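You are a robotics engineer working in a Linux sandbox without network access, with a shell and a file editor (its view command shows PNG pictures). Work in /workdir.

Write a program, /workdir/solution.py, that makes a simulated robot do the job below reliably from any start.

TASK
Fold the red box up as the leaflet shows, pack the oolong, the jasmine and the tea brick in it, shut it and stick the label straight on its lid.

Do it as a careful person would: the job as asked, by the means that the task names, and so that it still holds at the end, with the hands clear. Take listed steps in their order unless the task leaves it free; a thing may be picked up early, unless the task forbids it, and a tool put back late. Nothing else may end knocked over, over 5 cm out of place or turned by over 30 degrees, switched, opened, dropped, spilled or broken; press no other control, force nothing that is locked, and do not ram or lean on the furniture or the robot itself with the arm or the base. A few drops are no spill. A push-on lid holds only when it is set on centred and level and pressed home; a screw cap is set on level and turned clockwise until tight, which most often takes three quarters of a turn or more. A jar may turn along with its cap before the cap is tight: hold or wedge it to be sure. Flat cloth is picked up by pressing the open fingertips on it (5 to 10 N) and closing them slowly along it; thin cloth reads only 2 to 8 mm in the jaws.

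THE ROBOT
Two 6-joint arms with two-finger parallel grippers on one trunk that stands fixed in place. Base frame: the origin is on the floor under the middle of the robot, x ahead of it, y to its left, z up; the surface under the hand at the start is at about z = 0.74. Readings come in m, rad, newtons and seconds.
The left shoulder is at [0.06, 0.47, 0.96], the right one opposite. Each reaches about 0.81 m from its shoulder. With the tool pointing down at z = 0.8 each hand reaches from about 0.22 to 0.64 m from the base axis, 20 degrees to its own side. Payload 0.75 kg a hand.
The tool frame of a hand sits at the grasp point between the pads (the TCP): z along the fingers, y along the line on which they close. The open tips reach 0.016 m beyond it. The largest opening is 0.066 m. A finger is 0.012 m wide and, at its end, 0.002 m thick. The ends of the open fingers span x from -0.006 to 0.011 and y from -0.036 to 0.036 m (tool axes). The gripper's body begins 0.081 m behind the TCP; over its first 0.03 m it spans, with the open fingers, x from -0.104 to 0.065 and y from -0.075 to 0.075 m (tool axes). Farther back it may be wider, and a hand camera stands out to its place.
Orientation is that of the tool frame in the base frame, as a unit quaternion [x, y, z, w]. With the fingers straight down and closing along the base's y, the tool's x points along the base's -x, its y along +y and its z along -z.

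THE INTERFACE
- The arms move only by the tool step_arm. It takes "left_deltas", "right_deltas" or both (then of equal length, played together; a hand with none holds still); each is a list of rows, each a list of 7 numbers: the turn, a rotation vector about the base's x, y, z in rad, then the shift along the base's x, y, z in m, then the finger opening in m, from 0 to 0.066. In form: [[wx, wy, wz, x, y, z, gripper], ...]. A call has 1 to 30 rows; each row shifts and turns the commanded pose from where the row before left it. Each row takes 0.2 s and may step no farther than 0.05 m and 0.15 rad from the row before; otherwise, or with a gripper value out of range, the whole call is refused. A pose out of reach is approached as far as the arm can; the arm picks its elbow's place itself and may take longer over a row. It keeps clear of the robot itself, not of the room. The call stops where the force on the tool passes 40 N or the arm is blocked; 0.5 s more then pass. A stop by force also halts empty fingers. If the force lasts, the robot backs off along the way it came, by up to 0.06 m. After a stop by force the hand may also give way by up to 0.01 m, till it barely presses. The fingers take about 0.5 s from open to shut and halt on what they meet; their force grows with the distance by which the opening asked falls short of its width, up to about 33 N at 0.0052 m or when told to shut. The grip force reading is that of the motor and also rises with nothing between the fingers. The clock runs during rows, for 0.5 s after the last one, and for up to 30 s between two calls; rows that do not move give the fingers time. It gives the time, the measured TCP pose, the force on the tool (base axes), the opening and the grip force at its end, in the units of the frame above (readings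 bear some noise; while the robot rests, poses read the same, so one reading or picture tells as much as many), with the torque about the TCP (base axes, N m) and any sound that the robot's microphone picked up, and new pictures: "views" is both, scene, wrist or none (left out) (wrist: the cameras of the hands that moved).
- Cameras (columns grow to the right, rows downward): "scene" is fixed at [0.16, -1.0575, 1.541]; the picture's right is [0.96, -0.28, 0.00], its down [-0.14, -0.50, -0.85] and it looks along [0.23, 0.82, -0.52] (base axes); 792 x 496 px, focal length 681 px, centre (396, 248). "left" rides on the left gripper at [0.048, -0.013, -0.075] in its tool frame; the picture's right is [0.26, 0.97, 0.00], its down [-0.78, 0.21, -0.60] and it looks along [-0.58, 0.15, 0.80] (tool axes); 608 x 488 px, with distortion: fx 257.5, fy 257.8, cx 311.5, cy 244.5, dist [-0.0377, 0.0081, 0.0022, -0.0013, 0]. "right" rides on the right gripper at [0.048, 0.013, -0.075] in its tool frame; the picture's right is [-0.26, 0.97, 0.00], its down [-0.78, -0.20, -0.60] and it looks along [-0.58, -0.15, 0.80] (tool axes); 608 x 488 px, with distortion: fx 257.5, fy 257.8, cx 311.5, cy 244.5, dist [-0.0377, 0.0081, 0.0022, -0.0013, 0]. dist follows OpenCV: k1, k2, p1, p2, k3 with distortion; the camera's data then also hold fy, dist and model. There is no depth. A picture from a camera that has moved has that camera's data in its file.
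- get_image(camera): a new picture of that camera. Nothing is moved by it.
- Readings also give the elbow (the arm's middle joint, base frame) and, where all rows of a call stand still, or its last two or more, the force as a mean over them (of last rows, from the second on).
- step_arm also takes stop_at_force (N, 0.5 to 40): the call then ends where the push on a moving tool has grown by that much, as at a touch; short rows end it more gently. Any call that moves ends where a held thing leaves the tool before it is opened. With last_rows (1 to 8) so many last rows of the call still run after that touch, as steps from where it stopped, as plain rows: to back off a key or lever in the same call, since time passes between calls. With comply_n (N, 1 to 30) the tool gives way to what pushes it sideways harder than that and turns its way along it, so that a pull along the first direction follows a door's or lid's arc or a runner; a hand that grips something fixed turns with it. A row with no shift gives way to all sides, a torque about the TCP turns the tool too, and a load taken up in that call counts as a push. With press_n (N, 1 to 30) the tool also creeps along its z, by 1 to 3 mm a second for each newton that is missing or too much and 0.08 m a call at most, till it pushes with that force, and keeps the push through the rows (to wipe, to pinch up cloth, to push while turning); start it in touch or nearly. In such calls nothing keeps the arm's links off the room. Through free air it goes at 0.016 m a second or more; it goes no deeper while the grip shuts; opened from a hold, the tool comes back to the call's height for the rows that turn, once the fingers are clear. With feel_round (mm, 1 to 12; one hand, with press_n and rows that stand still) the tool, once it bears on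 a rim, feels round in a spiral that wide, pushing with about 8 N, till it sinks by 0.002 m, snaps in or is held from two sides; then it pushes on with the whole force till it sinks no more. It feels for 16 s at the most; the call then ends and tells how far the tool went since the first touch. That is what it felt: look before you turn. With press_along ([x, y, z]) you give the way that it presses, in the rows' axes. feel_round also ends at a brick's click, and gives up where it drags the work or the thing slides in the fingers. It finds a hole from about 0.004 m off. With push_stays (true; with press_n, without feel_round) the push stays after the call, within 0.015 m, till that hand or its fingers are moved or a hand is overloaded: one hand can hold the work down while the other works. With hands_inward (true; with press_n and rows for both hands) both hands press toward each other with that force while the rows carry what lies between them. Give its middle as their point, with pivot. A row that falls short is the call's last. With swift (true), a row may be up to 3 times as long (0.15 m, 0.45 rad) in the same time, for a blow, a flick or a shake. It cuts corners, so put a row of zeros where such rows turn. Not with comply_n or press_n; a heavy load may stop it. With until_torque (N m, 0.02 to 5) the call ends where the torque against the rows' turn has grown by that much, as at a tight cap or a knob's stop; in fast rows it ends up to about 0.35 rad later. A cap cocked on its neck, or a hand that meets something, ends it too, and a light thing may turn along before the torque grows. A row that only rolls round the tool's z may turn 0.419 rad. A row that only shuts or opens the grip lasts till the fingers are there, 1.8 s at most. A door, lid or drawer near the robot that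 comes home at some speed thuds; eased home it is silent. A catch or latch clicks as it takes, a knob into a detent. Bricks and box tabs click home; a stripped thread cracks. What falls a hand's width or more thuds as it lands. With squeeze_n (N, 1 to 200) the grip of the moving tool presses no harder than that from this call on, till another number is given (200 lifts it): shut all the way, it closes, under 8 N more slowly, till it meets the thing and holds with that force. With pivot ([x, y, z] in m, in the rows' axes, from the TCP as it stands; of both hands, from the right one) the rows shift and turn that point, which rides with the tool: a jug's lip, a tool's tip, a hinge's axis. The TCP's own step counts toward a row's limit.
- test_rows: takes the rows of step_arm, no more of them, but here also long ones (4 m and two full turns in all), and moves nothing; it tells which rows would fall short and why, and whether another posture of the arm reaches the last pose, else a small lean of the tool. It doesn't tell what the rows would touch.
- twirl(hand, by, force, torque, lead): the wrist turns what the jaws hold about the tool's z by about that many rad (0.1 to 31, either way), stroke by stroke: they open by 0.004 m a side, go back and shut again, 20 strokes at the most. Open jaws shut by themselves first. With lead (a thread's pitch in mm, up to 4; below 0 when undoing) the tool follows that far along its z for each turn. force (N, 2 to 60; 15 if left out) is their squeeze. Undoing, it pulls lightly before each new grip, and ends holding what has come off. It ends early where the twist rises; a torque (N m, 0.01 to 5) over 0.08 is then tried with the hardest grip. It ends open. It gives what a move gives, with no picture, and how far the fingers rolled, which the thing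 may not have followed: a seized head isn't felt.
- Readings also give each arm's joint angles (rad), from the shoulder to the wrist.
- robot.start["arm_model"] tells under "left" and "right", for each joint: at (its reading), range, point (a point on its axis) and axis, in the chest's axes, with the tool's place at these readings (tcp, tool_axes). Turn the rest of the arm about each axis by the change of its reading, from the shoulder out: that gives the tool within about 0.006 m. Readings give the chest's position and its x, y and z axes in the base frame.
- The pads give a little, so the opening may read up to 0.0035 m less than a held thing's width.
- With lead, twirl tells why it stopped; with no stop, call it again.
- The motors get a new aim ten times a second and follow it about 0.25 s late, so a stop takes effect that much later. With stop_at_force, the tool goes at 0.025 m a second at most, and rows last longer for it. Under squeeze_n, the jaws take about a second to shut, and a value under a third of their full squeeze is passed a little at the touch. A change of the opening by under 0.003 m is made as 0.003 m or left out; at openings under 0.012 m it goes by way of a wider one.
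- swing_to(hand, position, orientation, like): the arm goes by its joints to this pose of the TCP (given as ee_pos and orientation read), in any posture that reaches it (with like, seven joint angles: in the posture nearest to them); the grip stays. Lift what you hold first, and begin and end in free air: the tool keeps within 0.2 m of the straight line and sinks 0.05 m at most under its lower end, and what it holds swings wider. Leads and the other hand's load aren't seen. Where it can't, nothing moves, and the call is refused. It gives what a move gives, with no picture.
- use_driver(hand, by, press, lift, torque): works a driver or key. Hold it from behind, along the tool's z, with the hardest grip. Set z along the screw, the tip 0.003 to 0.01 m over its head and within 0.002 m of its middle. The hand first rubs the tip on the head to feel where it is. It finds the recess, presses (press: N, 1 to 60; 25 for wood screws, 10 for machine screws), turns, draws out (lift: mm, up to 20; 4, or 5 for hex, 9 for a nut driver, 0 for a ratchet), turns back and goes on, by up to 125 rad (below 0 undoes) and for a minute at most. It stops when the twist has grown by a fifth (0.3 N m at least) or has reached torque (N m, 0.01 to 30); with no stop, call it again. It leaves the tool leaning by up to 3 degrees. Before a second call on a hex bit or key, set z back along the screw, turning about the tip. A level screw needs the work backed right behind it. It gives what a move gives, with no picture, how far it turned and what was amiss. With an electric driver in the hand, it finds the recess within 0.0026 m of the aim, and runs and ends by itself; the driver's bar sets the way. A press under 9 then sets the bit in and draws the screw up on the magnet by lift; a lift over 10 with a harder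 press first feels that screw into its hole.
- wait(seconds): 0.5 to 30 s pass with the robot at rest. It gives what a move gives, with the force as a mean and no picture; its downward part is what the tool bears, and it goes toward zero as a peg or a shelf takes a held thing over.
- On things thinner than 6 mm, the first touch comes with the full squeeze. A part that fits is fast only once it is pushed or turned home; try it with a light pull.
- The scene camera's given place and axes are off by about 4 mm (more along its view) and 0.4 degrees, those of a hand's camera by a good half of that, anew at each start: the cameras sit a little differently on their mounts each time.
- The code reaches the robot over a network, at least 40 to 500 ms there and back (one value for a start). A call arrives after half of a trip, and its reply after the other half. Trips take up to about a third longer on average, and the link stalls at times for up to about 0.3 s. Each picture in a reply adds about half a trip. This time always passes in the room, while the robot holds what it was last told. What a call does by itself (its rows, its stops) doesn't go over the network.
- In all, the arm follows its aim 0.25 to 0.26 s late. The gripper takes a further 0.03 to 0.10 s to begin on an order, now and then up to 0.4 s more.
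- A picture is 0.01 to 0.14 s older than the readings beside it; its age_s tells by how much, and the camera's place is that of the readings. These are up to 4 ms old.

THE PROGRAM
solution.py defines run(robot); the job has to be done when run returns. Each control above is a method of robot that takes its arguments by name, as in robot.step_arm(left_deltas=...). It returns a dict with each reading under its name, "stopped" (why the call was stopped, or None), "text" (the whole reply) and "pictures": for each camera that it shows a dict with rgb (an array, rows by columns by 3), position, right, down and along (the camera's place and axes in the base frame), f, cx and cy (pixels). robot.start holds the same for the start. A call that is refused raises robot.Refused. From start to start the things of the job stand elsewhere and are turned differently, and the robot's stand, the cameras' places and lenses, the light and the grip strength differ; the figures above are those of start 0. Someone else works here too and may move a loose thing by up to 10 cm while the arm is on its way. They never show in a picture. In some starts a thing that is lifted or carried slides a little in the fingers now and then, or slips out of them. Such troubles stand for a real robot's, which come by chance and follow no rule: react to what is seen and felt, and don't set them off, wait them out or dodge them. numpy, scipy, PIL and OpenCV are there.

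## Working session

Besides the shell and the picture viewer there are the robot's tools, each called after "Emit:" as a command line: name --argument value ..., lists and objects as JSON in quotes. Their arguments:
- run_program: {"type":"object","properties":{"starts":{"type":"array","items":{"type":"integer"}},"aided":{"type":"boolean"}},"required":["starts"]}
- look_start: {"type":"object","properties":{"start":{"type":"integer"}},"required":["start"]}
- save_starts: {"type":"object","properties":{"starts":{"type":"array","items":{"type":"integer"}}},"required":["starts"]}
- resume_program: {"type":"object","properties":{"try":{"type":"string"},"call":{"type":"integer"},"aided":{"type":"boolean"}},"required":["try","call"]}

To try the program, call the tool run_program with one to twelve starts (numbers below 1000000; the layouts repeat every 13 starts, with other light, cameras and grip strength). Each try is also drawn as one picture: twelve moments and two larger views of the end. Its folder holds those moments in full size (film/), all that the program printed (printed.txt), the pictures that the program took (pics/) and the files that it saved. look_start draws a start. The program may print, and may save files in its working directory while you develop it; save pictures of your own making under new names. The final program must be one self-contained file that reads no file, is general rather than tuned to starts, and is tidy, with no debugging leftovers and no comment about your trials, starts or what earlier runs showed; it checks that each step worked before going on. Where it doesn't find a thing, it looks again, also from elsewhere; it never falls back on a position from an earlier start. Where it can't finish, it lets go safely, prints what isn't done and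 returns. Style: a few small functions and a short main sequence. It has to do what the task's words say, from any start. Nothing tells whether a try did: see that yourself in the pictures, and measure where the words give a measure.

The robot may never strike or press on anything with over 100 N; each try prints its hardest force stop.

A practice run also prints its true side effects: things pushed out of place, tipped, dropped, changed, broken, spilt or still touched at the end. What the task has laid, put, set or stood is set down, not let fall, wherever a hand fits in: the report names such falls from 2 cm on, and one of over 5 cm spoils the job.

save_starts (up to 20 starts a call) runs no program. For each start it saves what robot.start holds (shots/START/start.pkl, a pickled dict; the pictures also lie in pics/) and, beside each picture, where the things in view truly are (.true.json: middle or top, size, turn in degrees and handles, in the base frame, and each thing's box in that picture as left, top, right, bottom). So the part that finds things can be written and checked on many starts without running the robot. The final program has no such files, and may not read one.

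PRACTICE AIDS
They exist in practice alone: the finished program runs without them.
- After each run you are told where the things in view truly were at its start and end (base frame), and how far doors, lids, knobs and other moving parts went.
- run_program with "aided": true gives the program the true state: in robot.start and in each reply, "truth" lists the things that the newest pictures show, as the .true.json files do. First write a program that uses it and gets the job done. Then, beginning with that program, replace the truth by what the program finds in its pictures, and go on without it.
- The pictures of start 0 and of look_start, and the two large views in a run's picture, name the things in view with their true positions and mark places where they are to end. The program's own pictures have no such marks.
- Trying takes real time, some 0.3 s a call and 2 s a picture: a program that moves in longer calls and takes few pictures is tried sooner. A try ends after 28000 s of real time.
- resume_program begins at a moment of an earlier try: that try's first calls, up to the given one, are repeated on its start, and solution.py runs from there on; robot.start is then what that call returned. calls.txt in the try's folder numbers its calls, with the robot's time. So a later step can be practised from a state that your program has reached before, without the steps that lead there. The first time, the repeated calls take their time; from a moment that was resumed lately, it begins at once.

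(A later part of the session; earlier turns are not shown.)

```bash
cd /workdir && cat room.py carry.py
```

```text
# ---------------------------------------------------------------- keeping clear
def grid(lo,hi,step):
    return np.stack(np.meshgrid(*[np.linspace(a,b,int((b-a)/step)+2 if b>a else 1) for a,b in zip(lo,hi)],indexing='ij'),-1).reshape(-1,len(lo))
def _sheet(poly):
    P=np.array(poly,np.float32); inner=[p for p in grid(P.min(0),P.max(0),16) if cv2.pointPolygonTest(P,tuple(map(float,p)),True)>4]
    return np.vstack([_corners(poly,8.),np.reshape(inner,(-1,2))/1000])
SHEETS={n:_sheet(p[3]) for n,p in PANELS.items()}
CUBE=grid((-1,-1,-1),(1,1,1),3)
def hand_parts(side,width):
    """Middles and half sizes of the blocks that enclose a hand, in its tool axes; the fingers come last."""
    h=width*500
    B=[(-22,22,-75,75,-105,-81),(-28,28,-32,32,-215,-105),(-104,-22,-22,22,-135,-84),(22,65,-13*side-14,-13*side+14,-98,-70)]
    for x0,x1,t,z0,z1 in ((-20,20,34,-81,-55),(-16,17,26,-55,-30),(-12,15,17,-30,-9),(-7,12,10,-9,6),(-3,10,4,6,16)):
        B+=[(x0,x1,h,h+t,z0,z1),(x0,x1,-h-t,-h,z0,z1)]
    B=np.reshape(B,(-1,3,2))/1000
    return B.mean(2),np.ptp(B,axis=2)/2
def hand_points(a,q,width):
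    p,R=a.tool(q); mid,half=hand_parts(a.side,width)
    return p+np.vstack([m+grid(-h,h,.022) for m,h in zip(mid,half)])@R.T
def box_points(g,ang,skip=()):
    Rb,tb=g.box()
    P=[SHEETS[n]@R[:,:2].T+t for n,(R,t) in panel_poses(ang).items() if n not in skip and (R[2,2]<.999 or t[2]>.002)]
    return np.vstack([np.zeros((0,3)),*P])@Rb.T+tb
def gaps(a,q,width,points):
    """How far each block of the hand stays from the points, the table and the robot's own platform."""
    p,R=a.tool(q); mid,half=hand_parts(a.side,width)
    L=(points-p)@R; L=L[(np.abs(L+[.02,0,.1])<[.15,.14,.18]).all(1)]
    C=p+(mid[:,None]+half[:,None]*CUBE)@R.T
    d=np.minimum(C[...,2]-TABLE,np.maximum(C[...,0]-.174,C[...,2]-.856)).min(1)
    if len(L): d=np.minimum(d,np.linalg.norm(np.maximum(np.abs(L[:,None]-mid)-half,0),axis=2).min(0))
    return np.minimum(d,.06)
def obstacles(g,a):
    b=g.other(a)
    return np.vstack([box_points(g,g.ang),hand_points(b,b.q,b.width),*g.fixed.values()])
def flipped(q): return np.r_[q[:3],wrap(q[3]+np.pi),-q[4],wrap(q[5]+np.pi)]
def turns_over(qa,qb): return qa[4]*qb[4]<0 or (min(abs(qa[4]),abs(qb[4]))<.25 and abs(qa[3]-qb[3])>.5)
def aloof(q):
    """The posture with the same wrist angles, but high up by the arm's own shoulder."""
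    return np.r_[.6,-.1,1.4,q[3:]]
def waypoints(a,goal):
    """Postures by way of which a hand may get from where it is to goal."""
    nodes=[a.aim,goal]
    for q in (a.aim,goal):
        p,R=a.tip(q); home=unit(homeward(a,p))
        nodes+=[a.solve(p+d,R,q) for d in (UP*.05,UP*.12,-R[:,2]*.07,(-.03,0,.04),UP*.08+home*.08,UP*.16+home*.12)]
    nodes+=[np.array([q0,-.1,1.5,0,q4,0]) for q0 in (.4,.8) for q4 in (1.2,.5,-.5)]
    nodes+=[aloof(a.aim),aloof(goal)]
    return [q for q in nodes if q is not None]
def shortest(cost,free):
    """The cheapest chain from node 0 to node 1 all of whose steps are free, or None."""
    known=set()
    while True:
        length,before=dijkstra(np.where(np.isfinite(cost),cost,0),indices=0,return_predecessors=True)
        if np.isinf(length[1]): return None
        chain=[1]
        while chain[0]: chain.insert(0,before[chain[0]])
        for step in zip(chain,chain[1:]):
            if step not in known and not free(*step): cost[step]=np.inf; break
            known.add(step)
        else: return chain
def route(g,a,goal,width):
    """The shortest chain of joint moves to goal, by way of raised poses, that keeps clear of everything."""
    points=obstacles(g,a); width=max(width,a.grip)
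    def gap(q):
        d=gaps(a,q,width,points).min(); p=a.tip(q)[0]
        return min(d,p[2]-TABLE-.03,np.linalg.norm(points-p,axis=1).min()-a.load) if a.load else d
    nodes=np.array(waypoints(a,goal)); room=[gap(q) for q in nodes]
    def free(i,j):
        qa,qb=nodes[i],nodes[j]; n=int(np.abs(qb-qa)@[30,30,20,10,12,6])+2
        want=margin+.018*turns_over(qa,qb)
        return all(gap(qa+(qb-qa)*k/n)>min(want,room[i]+growth*k,room[j]+growth*(n-k))-.004 for k in range(1,n))
    for margin,growth in ((.022,.002),(.014,.001),(.008,0)):
        cost=np.abs(nodes[:,None]-nodes)@[3,3,2,1,1,.5]+.3
        cost[:,[k>1 and d<margin for k,d in enumerate(room)]]=np.inf
        if chain:=shortest(cost,free): return nodes[chain[1:]]
    raise Failed(f'the {a.name} hand finds no free way')
def go_to(g,a,goal,width):
    """Follow the route to a posture; returns False if the robot refuses a swing on it."""
    way=[]
    def run():
        if way: g.move({a:[(*a.tip(q),width,np.zeros(3),q) for q in way]},step=.045,turn=.14,joint=True)
        way.clear()
    for q in route(g,a,goal,width):
        if a.adrift or turns_over(way[-1] if way else a.aim,q):
            run()
            if not a.swing(q): return False
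        else: way.append(q)
    if not way and abs(a.grip-width)>.002: way.append(goal)
    run()
    return True
def travel(g,a,pose,then=()):
    """Through free air to a pose, in a posture from which the hand can go on to the poses in then."""
    goal=a.posture([pose,*then]); width=a.grip if pose[2] is None else pose[2]
    if not go_to(g,a,goal,width):
        a.adrift=False
        if not all(go_to(g,a,q,width) for q in (aloof(a.aim),aloof(goal),goal)): raise Failed(f'the {a.name} arm finds no way round')
    if np.linalg.norm(a.error())>.01: a.swing(goal)
def ease(qs):
    """Degrees that the joints keep from their limits, a straight elbow and a straight wrist."""
    d=np.degrees(qs)
    return min(d[:,2].min()-40,np.abs(d[:,4]).min()-10,(np.degrees(HI)-d)[:,[1,2,4]].min()*1.5,(d-np.degrees(LO))[:,4].min()*1.5,172-np.abs(d[:,[3,5]]).max())
def merit(a,poses,points,width):
    """The least margin, in mm or degrees, with which the hand can go through the poses."""
    options=a.postures(poses)
    if not options: return -50.
    qs=max(options,key=ease); d=np.array([gaps(a,q,width,points) for q in qs])*1000
    return min(ease(qs),d[:,:4].min()-4,d[:,4:-4].min()+8,d[:,-4:].min()+14)
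# ---------------------------------------------------------------- carrying the tea
def hand_for(g,name): return g.left if g.things[name][1]>-.15 else g.right
def grip_height(name): return .008 if name=='tea brick' else .022
def nearest(points,others): return KDTree(np.asarray(others)[:,:2]).query(np.asarray(points)[:,:2])[0]
def in_box(g,xy): return bool((np.abs(g.local(np.r_[xy[:2],0])[:2])<(68,36)).all())
def look_again(g,name,views,reach):
    """Find a thing near where it was; returns how far off it is, or None if it is not to be seen."""
    old=g.things[name]; plan=plan_grid(old[:2],(reach+.05,)*2,.003)
    score,place=spot(views,name,plan,apart(g,name,plan)&(np.abs(plan-old[:2]).max(2)<reach))
    if score<(.6 if name=='label' else .5 if name=='tea brick' else .27): return None
    place=spot_closely(views,name,place)[1]; place[2]=old[2]+wrap(2*(place[2]-old[2]))/2
    note(g,name,place)
    return np.linalg.norm(place[:2]-old[:2])
def seek(g,a,name):
    """Look for a thing from above its last place, then all over the table."""
    x=g.things[name]; xy=x[:2]+homeward(a,x)[:2]*max(0,1-.5/np.linalg.norm(homeward(a,x))); views=[]
    b=g.other(a)
    if np.linalg.norm(b.tip()[0][:2]-xy)<.3: travel(g,b,gaze_pose(b,*LOOKOUTS[1]))
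    for d in (-.04,.04):
        travel(g,a,finger_pose(a,xy+(0,d),.22)); views.append(g.look(a))
    if look_again(g,name,views,.14) is not None: return
    for b in g.arms: travel(g,b,gaze_pose(b,*LOOKOUTS[0]))
    for stations in (LOOKOUTS,FURTHER):
        views+=tour(g,stations)
        if find_thing(g,views,name): g.things[name][2]=x[2]+wrap(2*(g.things[name][2]-x[2]))/2; return
    raise Failed(f'the {name} is not to be found')
def come_over(g,a,name,poses,slack):
    """Bring the hand to the first pose, over a thing; says whether that is still where it was."""
    was=g.things[name]
    def stayed(): return np.linalg.norm((g.things[name]-was)*(1,1,.06*(name=='tea brick')))<slack
    travel(g,a,poses[0],poses[1:])
    if look_again(g,name,[g.look(a)],.05) is None:
        seek(g,a,name)
        if stayed(): travel(g,a,poses[0],poses[1:])
    return stayed()
def carry_poses(g,name,to,toward,bearing,lean,wide=False):
    """From over the thing to where it is set down; into the box by way of its side, if wide in a bow round its lid."""
    start=g.things[name]; z=grip_height(name); a=hand_for(g,name); inside=in_box(g,to)
    via=a.at(160,-35,0) if inside else to; track=[(start,toward),*[(a.at(280,-20,0),toward+wrap(bearing-toward)/3)]*wide,(via,bearing)]
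    crowd=np.vstack([p for n,p in g.fixed.items() if n!=name])
    passed=np.vstack([np.linspace(p[:2],q[:2],20) for (p,_),(q,_) in zip(track,track[1:])])
    lift=.014 if nearest(passed,crowd).min()>.055 else .046
    way=[(start,.055,toward,OPEN),(start,0,toward,OPEN),*((xy,lift,b,0) for xy,b in track)]
    way+=[(via,.067,bearing,0),(to,.067,bearing,0),(to,CARD-.001,bearing,0)] if inside else [(to,-.001,bearing,0)]
    return [held_pose(xy,z+up,b,grip,lean) for xy,up,b,grip in way]
def choose_grasp(g,name,to,bearings,leans):
    """The best margin for carrying a thing, and the bearings and lean of the hand that give it."""
    a=hand_for(g,name); points=np.vstack([box_points(g,g.ang),*(p for n,p in g.fixed.items() if n!=name)])
    towards=g.things[name][2]+np.radians(range(0,360,180 if name=='tea brick' else 20))
    def margin(poses,width): return min(merit(a,poses,points,width),25)
    grasps=[(margin(carry_poses(g,name,to,t,t,lean)[:2],OPEN),t,lean) for t in towards for lean in leans]
    grasps=sorted(grasps,key=lambda k:3*np.abs(wrap(k[1]-np.array(bearings))).min()-min(k[0],16))[:12]
    options=[(m,(t,b,lean,wide)) for m,t,lean in grasps for b in bearings for wide in {False,in_box(g,to)}]
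    options=[(min(m,margin(carry_poses(g,name,to,*grasp),SIZE[name][1])),m,grasp) for m,grasp in options]
    return max(options,key=lambda o:o[0]+.2*o[1]-abs(wrap(o[2][1]-o[2][0]))-o[2][3])[::2]
def carry(g,name,to,grasp):
    """Take a thing up and set it down at to. Returns False if it has moved or slipped, having found it anew."""
    a=hand_for(g,name); poses=carry_poses(g,name,to,*grasp); turn=g.things[name][2]
    if not come_over(g,a,name,poses,.02): return False
    poses=carry_poses(g,name,to,grasp[0]+(g.things[name][2]-turn)*(name=='tea brick'),*grasp[1:])
    try:
        g.move({a:poses[:2]},step=.012); g.settle(a)
        g.move({a:opened(poses[1],0)},free=False,hold=4,squeeze_n=25); a.load=.045
        for way,step in ((poses[2:3],.012),(poses[3:-1],.02),(poses[-1:],.01)):
            if not .017<a.width<.051: raise Failed(f'the {name} is not in the hand')
            if step<.011: g.settle(a,.002)
            g.move({a:way},free=False,step=step)
    except Failed:
        if a.load: g.things[name]=np.r_[a.tip()[0][:2],g.things[name][2]]
        back_off(g,a); seek(g,a,name)
        return False
    loose=opened(poses[-1],a.width+.008); a.load=0
    g.move({a:loose},free=False,hold=2,squeeze_n=200); g.move({a:raised(loose,.06)},step=.015)
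    note(g,name,np.r_[to[:2],grasp[1]]); g.move({a:opened(raised(loose,.075),OPEN)})
    if look_again(g,name,[g.look(a)],.03) is None: seek(g,a,name)
    return True
def back_off(g,a):
    """Stop pushing, let go and rise straight up."""
    p,R=a.tip(); a.load=0
    g.move({a:(p,R,min(a.width+.02,OPEN))},free=False,hold=3,squeeze_n=200)
    for up in (UP*.07-R[:,2]*.03,UP*.07,-R[:,2]*.07):
        if a.solve(p+up,R) is not None: return g.move({a:(p+up,R)},free=False,step=.015)
def parking(g,name,zone):
    """The nearest bare place within easy reach, out of the zone and away from all else."""
    a=hand_for(g,name); places=PLAN[::2,::2][cv2.erode(g.free.astype(np.uint8),np.ones((19,19)))[::2,::2]>0]
    reach=np.linalg.norm(places-(.06,.47*a.side),axis=1); crowd=np.vstack([p for n,p in g.fixed.items() if n!=name])
    margin=np.minimum.reduce([.14-np.abs(reach-.38),nearest(places,zone)-.022-np.hypot(*SIZE[name][:2])/2,nearest(places,crowd)-.06])
    if margin.max()<0: raise Failed(f'there is no room to put the {name} aside')
    return places[(np.linalg.norm(places-g.things[name][:2],axis=1)-20*np.minimum(margin,.02)).argmin()]
def fetch(g,name,zone):
    """Make a thing easier to grasp: move its neighbour away, or else draw it nearer under the fingertips."""
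    a=hand_for(g,name); x=g.things[name]; home=unit(homeward(a,x))[:2]; along=turned((.02,0),x[2])*(name=='tea brick')
    track=[x[:2]+along*np.sign(along@home)+home*d for d in np.arange(0,.13,.012)]
    for other in SLOTS:
        if other!=name and not packed(g,other) and nearest(track,g.fixed[other]).min()<.06: return park(g,other,np.vstack([zone,track]),False)
    if come_over(g,a,name,pull_poses(a,track,SIZE[name][2],.012),.012):
        pull(g,{a:track},SIZE[name][2],.012,5); note(g,name,np.r_[x[:2]+track[-1]-track[0],x[2]]); seek(g,a,name)
def park(g,name,zone,may_fetch=True):
    for _ in range(6):
        to=parking(g,name,zone); margin,grasp=choose_grasp(g,name,to,np.radians((30,60,90,120,210,240,270,300) if name=='tea brick' else range(0,360,45)),(0,20,35,45))
        if margin<2 and may_fetch: fetch(g,name,zone)
        elif carry(g,name,to,grasp): return
    raise Failed(f'the {name} cannot be put aside')
def clear_away(g,zone):
    """Put aside what stands in the zone; says whether anything did."""
    names=[name for name in SLOTS if nearest(g.fixed[name],zone).min()<.02]
    for name in sorted(names,key=lambda name:g.things[name][0]):
        if nearest(g.fixed[name],zone).min()<.02: park(g,name,zone)
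    return bool(names)
def packed(g,name): return in_box(g,g.things[name])
def pack(g,name):
    zone=g.x[36:38]+turned(grid((-.29,-.1),(.29,.2),.02),g.x[38])
    for _ in range(8):
        if packed(g,name): return
        a=hand_for(g,name); bearing=g.x[38]-np.pi/2; rest(g,g.other(a))
        travel(g,a,held_pose(g.at(*SLOTS[name]),.1,bearing,OPEN)); fit(g,[g.look(a)])
        to=g.at(*SLOTS[name]); margin,grasp=choose_grasp(g,name,to,[g.x[38]-np.pi/2],(20,25))
        if margin<2: park(g,name,zone)
        else: carry(g,name,to,grasp)
    raise Failed(f'the {name} does not go into the box')
def pack_tea(g):
    g.filled=True
    for name in SLOTS: pack(g,name)
    stand_back(g,lid=5)
```

```bash
cd /workdir && cat vis.py find.py dev.py
```

```text
# ---------------------------------------------------------------- the blank
CARD=0.0026
def _mirror(poly): return [(-u,v) for u,v in poly][::-1]
def _sym(half): return half+_mirror(half)
def _flip(poly): return [(u,-v) for u,v in poly][::-1]
_EAR=[(90,54.5),(135,54.5),(138.5,58),(138.5,85),(114,100),(90,101)]
_SIDE={'outer':('base',93.3,[(93.3,-52.7),(144.3,-52.7),(144.3,52.7),(93.3,52.7)]),
       'top':('outer',144.3,[(144.3,-49.7),(151,-49.5),(151,49.5),(144.3,49.7)]),
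       'inner':('top',151,[(151,-49.5),(201,-46.5),(201,46.5),(151,49.5)]),
       'bear':('back',90,_EAR),'fear':('front',90,_flip(_EAR)),
       'wing':('lid',82.5,[(82.5,105),(94,109.5),(108,121.5),(118,135),(126,150),(126,184),(82.5,198)])}
PANELS={'base':(None,None,None,_sym([(93.3,-51.5),(93.3,51.5)])),
        'front':('base',(0,-51.5),(-1,0,0),_sym([(0,-92),(7.8,-95.2),(11,-103),(90,-103),(90,-51.5)])),
        'back':('base',(0,51.5),(1,0,0),_sym([(90,51.5),(90,102.1)])),
        'lid':('back',(0,102.1),(1,0,0),_sym([(82.5,102.1),(82.5,202)])),
        'tuck':('lid',(0,202),(1,0,0),_sym([(78.5,202),(78.5,229.5),(76,239),(69,246.5),(58.5,249.5)]))}
for _n,(_p,_u,_poly) in _SIDE.items():
    for _s,_k in ((1,'R'),(-1,'L')):
        PANELS[_n+_k]=(_p+_k if _p in _SIDE else _p,(_s*_u,0),(0,-_s,0),_poly if _s>0 else _mirror(_poly))
def panel_poses(ang):
    T={}
    for n,(par,piv,axis,_) in PANELS.items():
        if par is None: T[n]=(np.eye(3),np.zeros(3)); continue
        Rp,tp=T[par]; a=np.radians(ang.get(n,0.)); R=rx(a*axis[0]) if axis[0] else ry(a*axis[1]); c=np.array([*piv,0])/1000
        T[n]=(Rp@R,tp+Rp@(c-R@c))
    return T
def _samples(step=4.):
    S=[]
    for k,(n,(_,_,_,poly)) in enumerate(PANELS.items()):
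        P=np.array(poly,float)
        for a,b in zip(P,np.roll(P,-1,0)):
            L=np.linalg.norm(b-a)
            if L<3: continue
            m=max(1,int(L/step)); t=(b-a)/L
            for f in (np.arange(m)+.5)/m: S.append([k,*((a+f*(b-a))/1000),*t])
    return np.array(S)
SAMPLES=_samples(); SK=SAMPLES[:,0].astype(int)
def model_points(ang):
    T=panel_poses(ang); Rs=np.array([T[n][0] for n in PANELS])[SK]; ts=np.array([T[n][1] for n in PANELS])[SK]
    return ts+np.einsum('nij,nj->ni',Rs[:,:,:2],SAMPLES[:,1:3]),np.einsum('nij,nj->ni',Rs[:,:,:2],SAMPLES[:,3:5]),Rs[:,:,2]
class View:
    def __init__(s,pic):
        s.rgb=np.asarray(pic['rgb']); s.p=np.array(pic['position'],float)
        U,_,Vt=np.linalg.svd(np.array([pic['right'],pic['down'],pic['along']]).T); s.R=U@Vt
        s.f=np.array([pic['f'],pic.get('fy',pic['f'])]); s.c=np.array([pic['cx'],pic['cy']])-0.5; s.dist=pic.get('dist',[0]*5)
        s.h,s.w=s.rgb.shape[:2]
        im=cv2.GaussianBlur(s.rgb.astype(np.float32),(0,0),0.8); s.im=im
        r,g,b=np.moveaxis(im+6,2,0)
        s.redness=np.log(r/g)-0.35*np.log(g/b)
        s.bright=im.max(2); s.lit=((s.bright>42)|((s.bright>20)&(s.redness>0.65))).astype(np.uint8); s.hidden=np.zeros((s.h,s.w),np.uint8)
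    def hull(s,points):
        mask=np.zeros((s.h,s.w),np.uint8)
        return cv2.fillConvexPoly(mask,cv2.convexHull(np.clip(s.project(points),-1e4,1e4).astype(np.int32)),1)
    def classify(s,contents):
        """Mark what is red with 1 and what is plainly not the box or in it with -1, at a quarter of the size."""
        kind=np.where(s.redness>0.43,1.,np.where((s.bright>70)&(contents==0),-1.,0.))*s.lit*(s.hidden==0)
        s.kind=cv2.resize(kind.astype(np.float32),(s.w//4,s.h//4),interpolation=cv2.INTER_AREA)
    def pix(s,Q):
        z=np.maximum(Q[...,2],0.005); x=Q[...,0]/z; y=Q[...,1]/z; k1,k2,p1,p2,_=s.dist
        r=np.minimum(x*x+y*y,4.); g=1+k1*r+k2*r*r
        cx,cy=np.clip(x,-2,2),np.clip(y,-2,2)
        return np.stack([x*g+2*p1*cx*cy+p2*(r+2*cx*cx),y*g+p1*(r+2*cy*cy)+2*p2*cx*cy],-1)*s.f+s.c
    def project(s,P): return s.pix((np.asarray(P)-s.p)@s.R)
    def rays(s,px):
        px=np.asarray(px,float).reshape(-1,2); t=(px-s.c)/s.f; x=t.copy()
        for _ in range(6): x+=t-(s.pix(np.c_[x,np.ones(len(x))])-s.c)/s.f
        return np.c_[x,np.ones(len(x))]@s.R.T
    def on_plane(s,px,z):
        d=s.rays(px); return s.p+d*((z-s.p[2])/d[:,2])[:,None]
def sample(img,px):
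    return cv2.remap(img,px[...,0].astype(np.float32),px[...,1].astype(np.float32),cv2.INTER_LINEAR,borderMode=cv2.BORDER_REPLICATE)
def silhouette(view,Q,N):
    m=np.zeros((view.h,view.w),np.uint8)
    for side in (-1,0,1):
        q=Q+side*N*CARD/2; px=np.clip(view.pix(q)*8,-1e5,1e5).astype(np.int32)
        for k in range(len(PANELS)):
            a=px[(SK==k)&(q[:,2]>0.01)]
            if len(a)>2: cv2.fillPoly(m,[a],1,shift=3)
    return m
def edge_matches(view,A,o,ang,reach):
    P,T,N=model_points(ang); Q,T,N=P@A.T+o,T@A.T,N@A.T
    px=view.pix(Q); t=view.pix(Q+T*1e-3)-px; t/=np.linalg.norm(t,axis=1)[:,None]+1e-9
    n=np.c_[t[:,1],-t[:,0]]
    n*=-np.sign(((view.pix(Q+np.cross(N,T)*1e-3)-px)*n).sum(1))[:,None]
    side=np.sign(((view.pix(Q+N*1e-3)-px)*n).sum(1))
    px=view.pix(Q+side[:,None]*N*CARD/2)
    i=np.flatnonzero((Q[:,2]>0.02)&(px>3).all(1)&(px<[view.w-4,view.h-4]).all(1))
    if len(i): i=i[sample(silhouette(view,Q,N).astype(np.float32),px[i,None]+n[i,None]*np.array([2.2,3.5,5.])[:,None]).max(1)<0.3]
    if len(i)==0: return i,side[i],n[i],px[i]
    d=np.arange(-reach-4,reach+4.1,1.); line=px[i,None]+n[i,None]*d[:,None]
    red=sample(view.redness,line)
    lit=(sample(view.lit,line)>0)&(sample(view.hidden,line)==0)&(line>0).all(2)&(line<[view.w-1,view.h-1]).all(2)
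    a,b=red[:,:-8],red[:,8:]; slope=np.maximum(red[:,3:-5]-red[:,5:-3],0)
    good=(np.maximum(a,red[:,2:-6])>0.5)&(np.minimum(b,red[:,6:-2])<0.36)&(a>0.36)&lit[:,:-8]&lit[:,8:]
    score=np.where(good,slope/(1+(d[4:-4]/reach)**2),0)
    j=score.argmax(1); found=score.max(1)>0.04
    w=np.where(np.abs(np.arange(score.shape[1])-j[:,None])<=2,slope**2,0)+1e-12
    off=(w*d[4:-4]).sum(1)/w.sum(1)
    i,off=i[found],off[found]
    return i,side[i],n[i],px[i]+n[i]*off[:,None]
def fit_box(view,A0,o0,S,ang,free):
    """Box pose in the camera's axes and the free fold angles, from the red outline."""
    names=list(free); x=np.zeros(6+len(names)); prior=np.zeros((len(x),len(x)))
    prior[:6,:6]=np.linalg.inv(S); prior[6:,6:]=np.diag([free[n]**-2. for n in names]); eps=np.r_[[1e-5]*6,[1e-3]*len(names)]
    def state(x):
        D=expm(x[:3])
        return D@A0,D@o0+x[3:6],{**ang,**{n:ang.get(n,0)+x[6+k] for k,n in enumerate(names)}}
    for reach in (36,28,20,14,10,7,5,4,3):
        i,side,n,tgt=edge_matches(view,*state(x),reach)
        if len(i)<12: return None
        def res(x):
            A,o,a=state(x); P,_,N=model_points(a)
            return ((view.pix((P[i]+side[:,None]*N[i]*CARD/2)@A.T+o)-tgt)*n).sum(1)
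        r0=res(x); J=np.stack([(res(x+d)-r0)/e for e,d in zip(eps,np.diag(eps))],1); dx=np.zeros(len(x))
        for it in range(5):
            c=max(0.8,reach/(2+it)); w=1/(1+((r0+J@dx)/c)**2)**2/(c*c*8)
            H=J.T@(J*w[:,None])+prior; dx=-np.linalg.solve(H,J.T@(w*r0)+prior@x)
        x=x+dx; r=r0+J@dx
    A,o,a=state(x); cov=np.linalg.inv(H)
    return dict(A=A,o=o,ang=a,n=int((np.abs(r)<1.5).sum()),rms=float(np.sqrt(np.mean(np.minimum(r*r,4)))),cov=cov,x=x,sd={n:cov[6+k,6+k]**.5 for k,n in enumerate(names)})
def _corners(poly,step=20.):
    P=np.array(poly,float)
    return np.vstack([np.linspace(a,b,int(np.linalg.norm(b-a)/step)+1,endpoint=False) for a,b in zip(P,np.roll(P,-1,0))])/1000
CORNERS={n:_corners(p[3]) for n,p in PANELS.items()}
def cover(view,A,o,poses):
    """The box as this view would show it, at a quarter of the picture's size."""
    m=np.zeros(view.kind.shape,np.uint8)
    Q=np.vstack([CORNERS[n]@R[:,:2].T+t for n,(R,t) in poses.items()])@A.T+o
    px=np.clip((view.pix(Q)-1.5)*2,-1e5,1e5).astype(np.int32); k=0
    for C in CORNERS.values():
        a=px[k:k+len(C)][Q[k:k+len(C),2]>0.01]; k+=len(C)
        if len(a)>2: cv2.fillPoly(m,[a],1,shift=3)
    return m
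# ---------------------------------------------------------------- finding things
SIZE={'oolong':(.046,.046,.036),'jasmine':(.046,.046,.036),'tea brick':(.076,.032,.022),'label':(.074,.046,.075)}
CELL=.005
def plan_grid(middle,half,cell):
    return np.stack(np.meshgrid(*[m+cell*np.arange(-round(h/cell),round(h/cell)+1) for m,h in zip(middle,half)],indexing='ij'),-1)
PLAN=plan_grid((.5,0),(.4,.7),CELL)
def plan_view(view,image,plan=PLAN,height=0.):
    """The image as it lies on a level over the table, seen from above, and where the view shows that level."""
    Q=(np.dstack([plan,np.full(plan.shape[:2],TABLE+height)])-view.p)@view.R; px=view.pix(Q)
    shown=(Q[...,2]>.04)&(px>2).all(2)&(px<[view.w-3,view.h-3]).all(2)&(sample(view.hidden,px)==0)
    return sample(image,px)*shown,shown.astype(np.float32)
def mosaic(views,shade,plan=PLAN,height=0.):
    """The mean of a shade over the views that show each place; steep views count most."""
    total,weight=0,1e-4
    for v in views:
        image,shown=plan_view(v,v.shades[shade],plan,height); rise=v.p[2]-TABLE-height
        steep=(rise**2/(rise**2+((plan-v.p[:2])**2).sum(2))).astype(np.float32)**2
        total,weight=total+image*steep,weight+shown*steep
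    return total/weight,weight
def ramp(x,lo,hi): return np.clip((x-lo)/(hi-lo),0,1).astype(np.float32)
def shade(view):
    """How far each pixel is red, green, yellow, pale or wooden, judged against the wood in the same picture."""
    light=np.log(view.im+6); r,g,b=np.moveaxis(light,2,0); lit=view.bright>42
    wooden=lit&(view.redness<.33)&(r>b+.1)&(r>g+.02)&(view.hidden==0)
    r,g,b=np.moveaxis(light-np.median(light[wooden] if wooden.any() else light[0],0),2,0)
    view.shades={'red':ramp(view.redness,.3,.5)*lit,'green':ramp(g-r,.2,.36)*ramp(g-b,-.3,-.15),'yellow':ramp(g-b,.2,.42)*ramp(g-r,.3,.2)*ramp(g-r,-.3,-.15),
                 'pale':ramp(b,.35,.62),'wood':ramp(np.abs(g-r),.12,.06)*ramp(np.abs(g-b),.2,.12)*ramp(np.abs(b),.7,.5)}
    view.shades['oolong']=np.maximum(view.shades['green'],.5*view.shades['pale'])
    view.shades['jasmine']=np.maximum(view.shades['yellow'],.5*view.shades['pale'])
def stamp(outlines,cell,n):
    """Outlines drawn into a square of cells around their origin."""
    m=np.zeros((2*n+1,2*n+1),np.uint8)
    for C in outlines: cv2.fillPoly(m,[np.round((C/cell+n)[:,::-1]*8).astype(np.int32)],255,shift=3)
    return m.astype(np.float32)/255
def slide(image,kernel): return cv2.filter2D(image,-1,kernel/kernel.sum(),borderType=cv2.BORDER_CONSTANT)
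def turned(points,yaw): return np.asarray(points)@rz(yaw)[:2,:2].T
def oblong(u0,u1,half): return np.array([(u0,-half),(u1,-half),(u1,half),(u0,half)])
def best_of(scores,plan):
    """The highest score with its place and turn, from a picture of scores for each turn."""
    yaw=max(scores,key=lambda k:scores[k].max())
    return scores[yaw].max(),np.r_[plan.reshape(-1,2)[scores[yaw].argmax()],yaw]
def spot_blank(views):
    red,weight=mosaic(views,'red'); votes=(2*red-1)*np.minimum(weight*5,1)
    return best_of({yaw:slide(votes,stamp([turned(C,yaw) for C in CORNERS.values()],CELL,55)) for yaw in np.radians(range(-180,180,5))},PLAN)
def spot(views,name,plan,allowed=1.,yaws=range(0,180,10)):
    """Where the top of a thing stands out most from what lies around it."""
    l,w,h=SIZE[name]; cell=plan[1,0,0]-plan[0,0,0]; n=int(.06/cell); rim=.008
    image,weight=mosaic(views,name if l==w else 'pale',plan,h); shown=np.minimum(weight*8,1)
    def contrast(top,inner,outer):
        inside=stamp([top],cell,n); ring=stamp([outer],cell,n)-stamp([inner],cell,n)
        return slide(image*shown,inside)-slide(image*shown,ring)/(slide(shown,ring)+.05)
    if l==w:
        disc=np.array([cs(a) for a in range(0,360,15)])*l/2; middle=plan.mean((0,1))
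        smear=np.mean([(v.p[:2]-middle)*h/(v.p[2]-TABLE) for v in views],0) if len(views)<3 else np.zeros(2)
        def outline(disc): return cv2.convexHull(np.vstack([disc,disc+smear]).astype(np.float32))[:,0]
        return best_of({0.:contrast(disc,outline(disc),outline(disc*(1+2*rim/l)))*allowed},plan)
    red=mosaic(views,'red',plan,h)[0]*shown; scores={}; end=l/2-.008*(name=='tea brick')
    for yaw in np.radians(yaws):
        top=turned(oblong(-end,end,w/2),yaw)
        scores[yaw]=contrast(top,top,turned(oblong(-end-rim,end+rim,w/2+rim),yaw))*allowed
        if end<l/2: scores[yaw]*=.75+.25*slide(red,stamp([turned(oblong(k*end,k*l/2,w/2),yaw) for k in (1,-1)],cell,n))
    return best_of(scores,plan)
def spot_closely(views,name,place,reach=.02):
    """The same on a fine grid around a place."""
    if reach>.02: place=spot(views,name,plan_grid(place[:2],(reach+.05,)*2,.003))[1]
    plan=plan_grid(place[:2],(.07,.07),.001)
    return spot(views,name,plan,np.abs(plan-place[:2]).max(2)<.02,np.degrees(place[2])+np.arange(-12,13,1.5))
def map_table(views):
    """The table's near edge, its free top and the foot of the leaflet."""
    wood,red,pale=(mosaic(views,name)[0] for name in ('wood','red','pale')); y=PLAN[0,:,1]
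    edge=PLAN[np.argmax(np.median(np.maximum(wood,red)[:,np.abs(y)<.4],1)>.5),0,0]
    sheet=cv2.morphologyEx(((pale>.55)&(PLAN[...,0]>edge+.2)&(np.abs(y)<.4)).astype(np.uint8),cv2.MORPH_OPEN,np.ones((1,9)))
    count,parts,stats,_=cv2.connectedComponentsWithStats(sheet); foot=np.zeros((0,2))
    if count>1:
        sheet=parts==1+stats[1:,cv2.CC_STAT_AREA].argmax(); columns=np.flatnonzero(sheet.any(0))
        foot=PLAN[sheet.argmax(0)[columns],columns]
    top=cv2.morphologyEx((np.maximum(wood,red)>.5).astype(np.uint8),cv2.MORPH_CLOSE,np.ones((17,17)))
    return edge,(top>0)&(PLAN[...,0]>edge)&(np.abs(y)<.62),foot
# ================================================================ development hooks
import traceback,sys
NAMES={'front wall':'front','back wall':'back','lid':'lid','tuck flap':'tuck'}
for _w,_k in (('left','L'),('right','R')):
    NAMES.update({f'{_w} front ear':'fear'+_k,f'{_w} back ear':'bear'+_k,f'{_w} outer wall':'outer'+_k,f'{_w} wall top':'top'+_k,f'{_w} inner wall':'inner'+_k,f'{_w} lid wing':'wing'+_k})
def true_angles(T): return {NAMES[t['name'][8:]]:t['now'] for t in T or [] if 'now' in t}
def true_box(T):
    b=[t for t in T or [] if t['name']=='red box']
    return np.array([*b[0]['centre'][:2],np.radians(b[0]['yaw'])]) if b else None
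def overlay(g,view):
    im=view.rgb[...,::-1].copy(); Rb,tb=g.box(); view.p,view.R=g.camera(view,g.x); Q=(model_points(g.ang)[0]@Rb.T+tb-view.p)@view.R
    for p,z in zip(view.pix(Q),Q[:,2]):
        if z>0.01 and np.abs(p).max()<5000: cv2.circle(im,tuple(np.round(p).astype(int).tolist()),0,(255,255,0),-1)
    return im
class Counter:
    def __init__(s,robot): s._r=robot; s.n=0; s.start=robot.start; s.Refused=robot.Refused; s.seen={}; s.last=None
    def truth(s,age=3): return [t for n,t in s.seen.values() if n>s.n-age]
    def __getattr__(s,k):
        f=getattr(s._r,k)
        def call(**a):
            s.n+=1; r=f(**a); s.last=r
            if k=='get_image': s.seen.update({t['name']:(s.n,t) for t in r.get('truth') or []})
            if r.get('stopped'): log('STOPPED',r['stopped'][:110])
            for l in r['text'].split('\n'):
                if 'heard' in l: log('SOUND',l)
                if 'out of reach' in l: log('SHORT',l[:330],*[ints(np.degrees(r[n+'_joint angles'])) for n in ('left','right')])
            return r
        return call
G=[None]; LOUD=[0]
def log(*a):
    print(G[0].robot.n if G[0] else '',*a,file=open('log.txt','a'))
    if any(k in str(a[0]) for k in ('GAVE','DONE')): print(G[0].robot.n,' '.join(map(str,a))[:70])
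def ints(x): return '('+' '.join(f'{v:.0f}' for v in x)+')'
def boxerr(g,T):
    t=true_box(T)
    if t is None: return ''
    e=g.x[36:]-t; tilt=[x['tilt'] for x in T if x['name']=='red box'][0]
    return 'box'+ints([*t[:2]*1000,np.degrees(t[2])])+' err'+ints([*e[:2]*1000,np.degrees(wrap(e[2]))])+(f' tilt{tilt}' if tilt>1 else '')
def hands(g): return ' '.join(f'{a.name[0]}{ints(g.local(a.tip()[0]))}e{ints(a.error()@g.box()[0]*1000)}w{a.width*1000:.1f}' for a in g.arms if a.tip()[0][2]<0.89)
def mark(g,tag,*arms):
    for a in arms: cv2.imwrite(f'm{g.robot.n:04d}{a.name[0]}_{tag.replace(" ","")}.jpg',g.look(a).rgb[...,::-1])
    T=g.robot.truth(len(arms)); A=true_angles(T); lab=[t for t in T if t['name']=='label' and tag.startswith('label')]
    log(' *',tag,*[f'{k}={x:.0f}' for k,x in sorted(A.items()) if abs(x)>2 and abs(x-90)>2.5],boxerr(g,T),hands(g),*[ints([*g.local(np.array(t['centre'])),t['yaw'],t['tilt']]) for t in lab])
def hook(name,after=None,before=None,where=None):
    where=globals() if where is None else where; old=where[name]
    def new(*a,**k):
        if before: before(*a,**k)
        try: r=old(*a,**k)
        except Failed as e:
            if not getattr(e,'told',0): log('FAILED in',name,':',e,hands(G[0])); e.told=1
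            raise
        if after: after(r,*a,**k)
        return r
    where[name]=new
def _fit(score,g,views,**free):
    T=g.robot.truth(len(views)); A=true_angles(T)
    log(f'  fit {score:.2f}',*[f'{k}={g.ang.get(k,0):.0f}/{A.get(k,np.nan):.0f}' for k in free],boxerr(g,T),*[f'!{k}={g.ang.get(k,0):.0f}/{x:.0f}' for k,x in A.items() if k not in free and abs(x-g.ang.get(k,0))>9])
    cv2.imwrite(f'o{g.robot.n:04d}.jpg',np.hstack([overlay(g,v) for v in views]))
def _see(r,g,*arms,**free):
    T=g.robot.truth(len(arms)); A=true_angles(T); t=true_box(T)
    bad=t is not None and (np.abs((g.x[36:38]-t[:2])-getattr(g,'off',0)).max()>.004 or abs(wrap(g.x[38]-t[2]))>.04)
    if bad or r<.7 or any(abs(g.ang.get(k,0)-A[k])>7 for k in free if k in A): log(f'  see {r:.2f}',*[a.name[0] for a in arms],*[f'{k}={g.ang.get(k,0):.0f}/{A.get(k,np.nan):.0f}' for k in free],boxerr(g,T))
def _off(score,g,views,**free):
    t=true_box(g.robot.truth(len(views)))
    if t is not None: g.off=g.x[36:38]-t[:2]
def _again(r,g,name,views,reach):
    t=g.robot.seen.get(name); x=g.things[name]
    log('  look',name,r if r is None else round(r*1000),ints([*x[:2]*1000,np.degrees(x[2])]),t and ints([*(x[:2]-t[1]['centre'][:2])*1000,t[1]['centre'][2]*1000,t[1]['yaw'],t[1]['tilt']]))
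hook('fit',_off); hook('fit',_fit); hook('see',_see); hook('look_again',_again)
_swing=Arm.swing
def _sw(a,q):
    r=_swing(a,q)
    if not r: log('FAILED swing refused',a.name,hands(a.rig))
    return r
Arm.swing=_sw
hook('survey',lambda r,g:log('goal',ints([*g.goal[:2]*1000]),'edge',round(g.edge,3),*[n[0]+ints([*x[:2]*1000,np.degrees(x[2])]) for n,x in g.things.items()]))
hook('label_error',lambda r,g,v,z,p:log('  label error',None if r is None else r,round(z)))
hook('choose_grasp',lambda r,g,name,to,*k:log(' grasp',name,ints(to[:2]*1000),round(r[0]),ints([*np.degrees(r[1][:2]),r[1][2]])))
hook('slide_blank',before=lambda g,a,b:log(' slide',*[ints([*s[:2]*1000,np.degrees(s[2])]) for s in (a,b)]))
for _n in 'lever_up lift_wall turn_wall fold_ear_pair centre_box raise_side fork_side latch_side push_tuck push_wing crease_lid tuck_in take_label fetch seek back_off'.split():
    hook(_n,before=lambda g,*a,_n=_n:log(' >',_n,*[getattr(x,'name',x) for x in a if isinstance(x,(Arm,int,str))]))
for _n in 'pinch travel fold_side carry see insist survey place_blank pack_tea stick_label crease_lid'.split(): hook(_n)
_move=Rig.move
def _loud(s,paths,*a,**k):
    try: _move(s,paths,*a,**k)
    except Failed as e:
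        if not getattr(e,'told',0): log('FAILED in move from',sys._getframe(2).f_code.co_name,':',str(e)[:90],hands(s)); e.told=1
        raise
    if LOUD[0]>1: log(s.robot.last['text'][:400].replace('\n','|'))
    if LOUD[0]: log('    ',*[f"{a.name[0]} F{ints(a.force@s.box()[0])} g{s.robot.last[a.name+'_finger_force']}" for a in paths],hands(s))
Rig.move=_loud
def ckpt(g,name,step=0):
    d=dict(n=g.robot.n,step=step,rig={k:v for k,v in g.__dict__.items() if k not in('robot','reply','left','right','arms')},arms=[{k:v for k,v in a.__dict__.items() if k!='rig'} for a in g.arms])
    d['rig']['fixed']={k:v.astype(np.float16 if k=='leaflet' else np.float32) for k,v in g.fixed.items()}
    import zlib; open(f'ck_{name}.pkl','wb').write(zlib.compress(pickle.dumps(d)))
def begin(robot):
    g=G[0]=Rig.__new__(Rig); robot=Counter(robot)
    if not RESUME: g.__init__(robot); return g,0
    import zlib,base64; d=pickle.loads(zlib.decompress(base64.b64decode(RESUME))); g.clicked=False; g.locked=[]; g.filled=d['step']>6; g.__dict__.update(d['rig']); g.robot=robot; g.reply=robot.start; robot.n=d['n']
    g.locked=['left','right']*(d['step']>5); g.fixed={k:v.astype(float) for k,v in g.fixed.items()}; g.left,g.right=g.arms=tuple(Arm.__new__(Arm) for _ in range(2))
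    for a,s in zip(g.arms,d['arms']): a.__dict__.update(s); a.rig=g
    return g,d['step']
def steps(g,first,last=99):
    try:
        for k,(what,step) in enumerate(STEPS):
            if first<=k<last: log('STEP',k,what); ckpt(g,k,k); persist(g,globals()[step.__name__])
        ckpt(g,'end',last); log('DONE')
    except Exception as e:
        log('GAVE UP',repr(e)[:200],[f'{f.name}:{f.lineno}' for f in traceback.extract_tb(e.__traceback__) if f.name not in('new','steps','<lambda>')][-4:])
    for a in (*g.arms,None): cv2.imwrite(f'z{a.name[0] if a else "s"}.jpg',overlay(g,g.look(a)))
    T=g.robot.truth(3); log('END',*[f'{k}={x:.0f}' for k,x in sorted(true_angles(T).items())],boxerr(g,T))
    t=true_box(T)
    if t is not None: log('END',*[x['name'][:5]+ints([*turned(x['centre'][:2]-t[:2],-t[2])*1000,x['centre'][2]*1000-740,(x['yaw']-np.degrees(t[2])+180)%360-180,x['tilt']]) for _,x in g.robot.seen.values() if x['name'] in SIZE])
LAST=99
def run(robot): steps(*begin(robot),LAST)
SNAP=[0]
def snap(g,tag):
    v=g.look(); cv2.imwrite(f's{g.robot.n:04d}_{tag}.jpg',v.rgb[60:400,180:620,::-1]); T=g.robot.truth(1); A=true_angles(T)
    log(' #',tag,*[f'{k}={x:.0f}' for k,x in sorted(A.items()) if abs(x)>2 and k[:3] in('out','top','inn','fro','bac','lid')],boxerr(g,T),hands(g))
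_move2=Rig.move
def _snapping(s,*a,**k):
    _move2(s,*a,**k)
    if SNAP[0]: snap(s,sys._getframe(1).f_code.co_name)
Rig.move=_snapping
def trial(f):
    def run(robot):
        g,k=begin(robot)
        try: f(g,*g.arms)
        except Exception as e: log('GAVE UP',repr(e)[:150],[f'{f.name}:{f.lineno}' for f in traceback.extract_tb(e.__traceback__) if f.name not in('new','<lambda>','_loud','_snapping')][-3:])
        steps(g,99)
    return run
DUMP=[0]
def _dump(kind):
    def f(g,*arms,**free):
        if DUMP[0]: g._dump=dict(kind=kind,x=g.x.copy(),P=g.P.copy(),ang=dict(g.ang),free=free); g._views=[]
    return f
_look=Rig.look
def _keep(s,arm=None,pic=None):
    if getattr(s,'_dump',None) is not None and pic is None:
        pic=s.robot.get_image(camera=arm.name if arm else 'scene')['pictures'][arm.name if arm else 'scene']
        s._views.append(dict(name=arm and arm.name,q=arm and arm.q.copy(),width=arm and arm.width,pic={**pic,'rgb':cv2.imencode('.jpg',np.asarray(pic['rgb']),[1,97])[1]}))
    return _look(s,arm,pic)
Rig.look=_keep
def _save(r,g,*a,**k):
    d=g.__dict__.pop('_dump',None)
    if d: T=g.robot.truth(len(g._views)); pickle.dump({**d,'views':g._views,'box':true_box(T),'true':true_angles(T),'other':[(b.q.copy(),b.width) for b in g.arms]},open(f'd{g.robot.n:04d}.pkl','wb'))
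    g.__dict__.pop('_views',None)
hook('see',_save,_dump('see')); hook('locate',_save,_dump('locate'))
```

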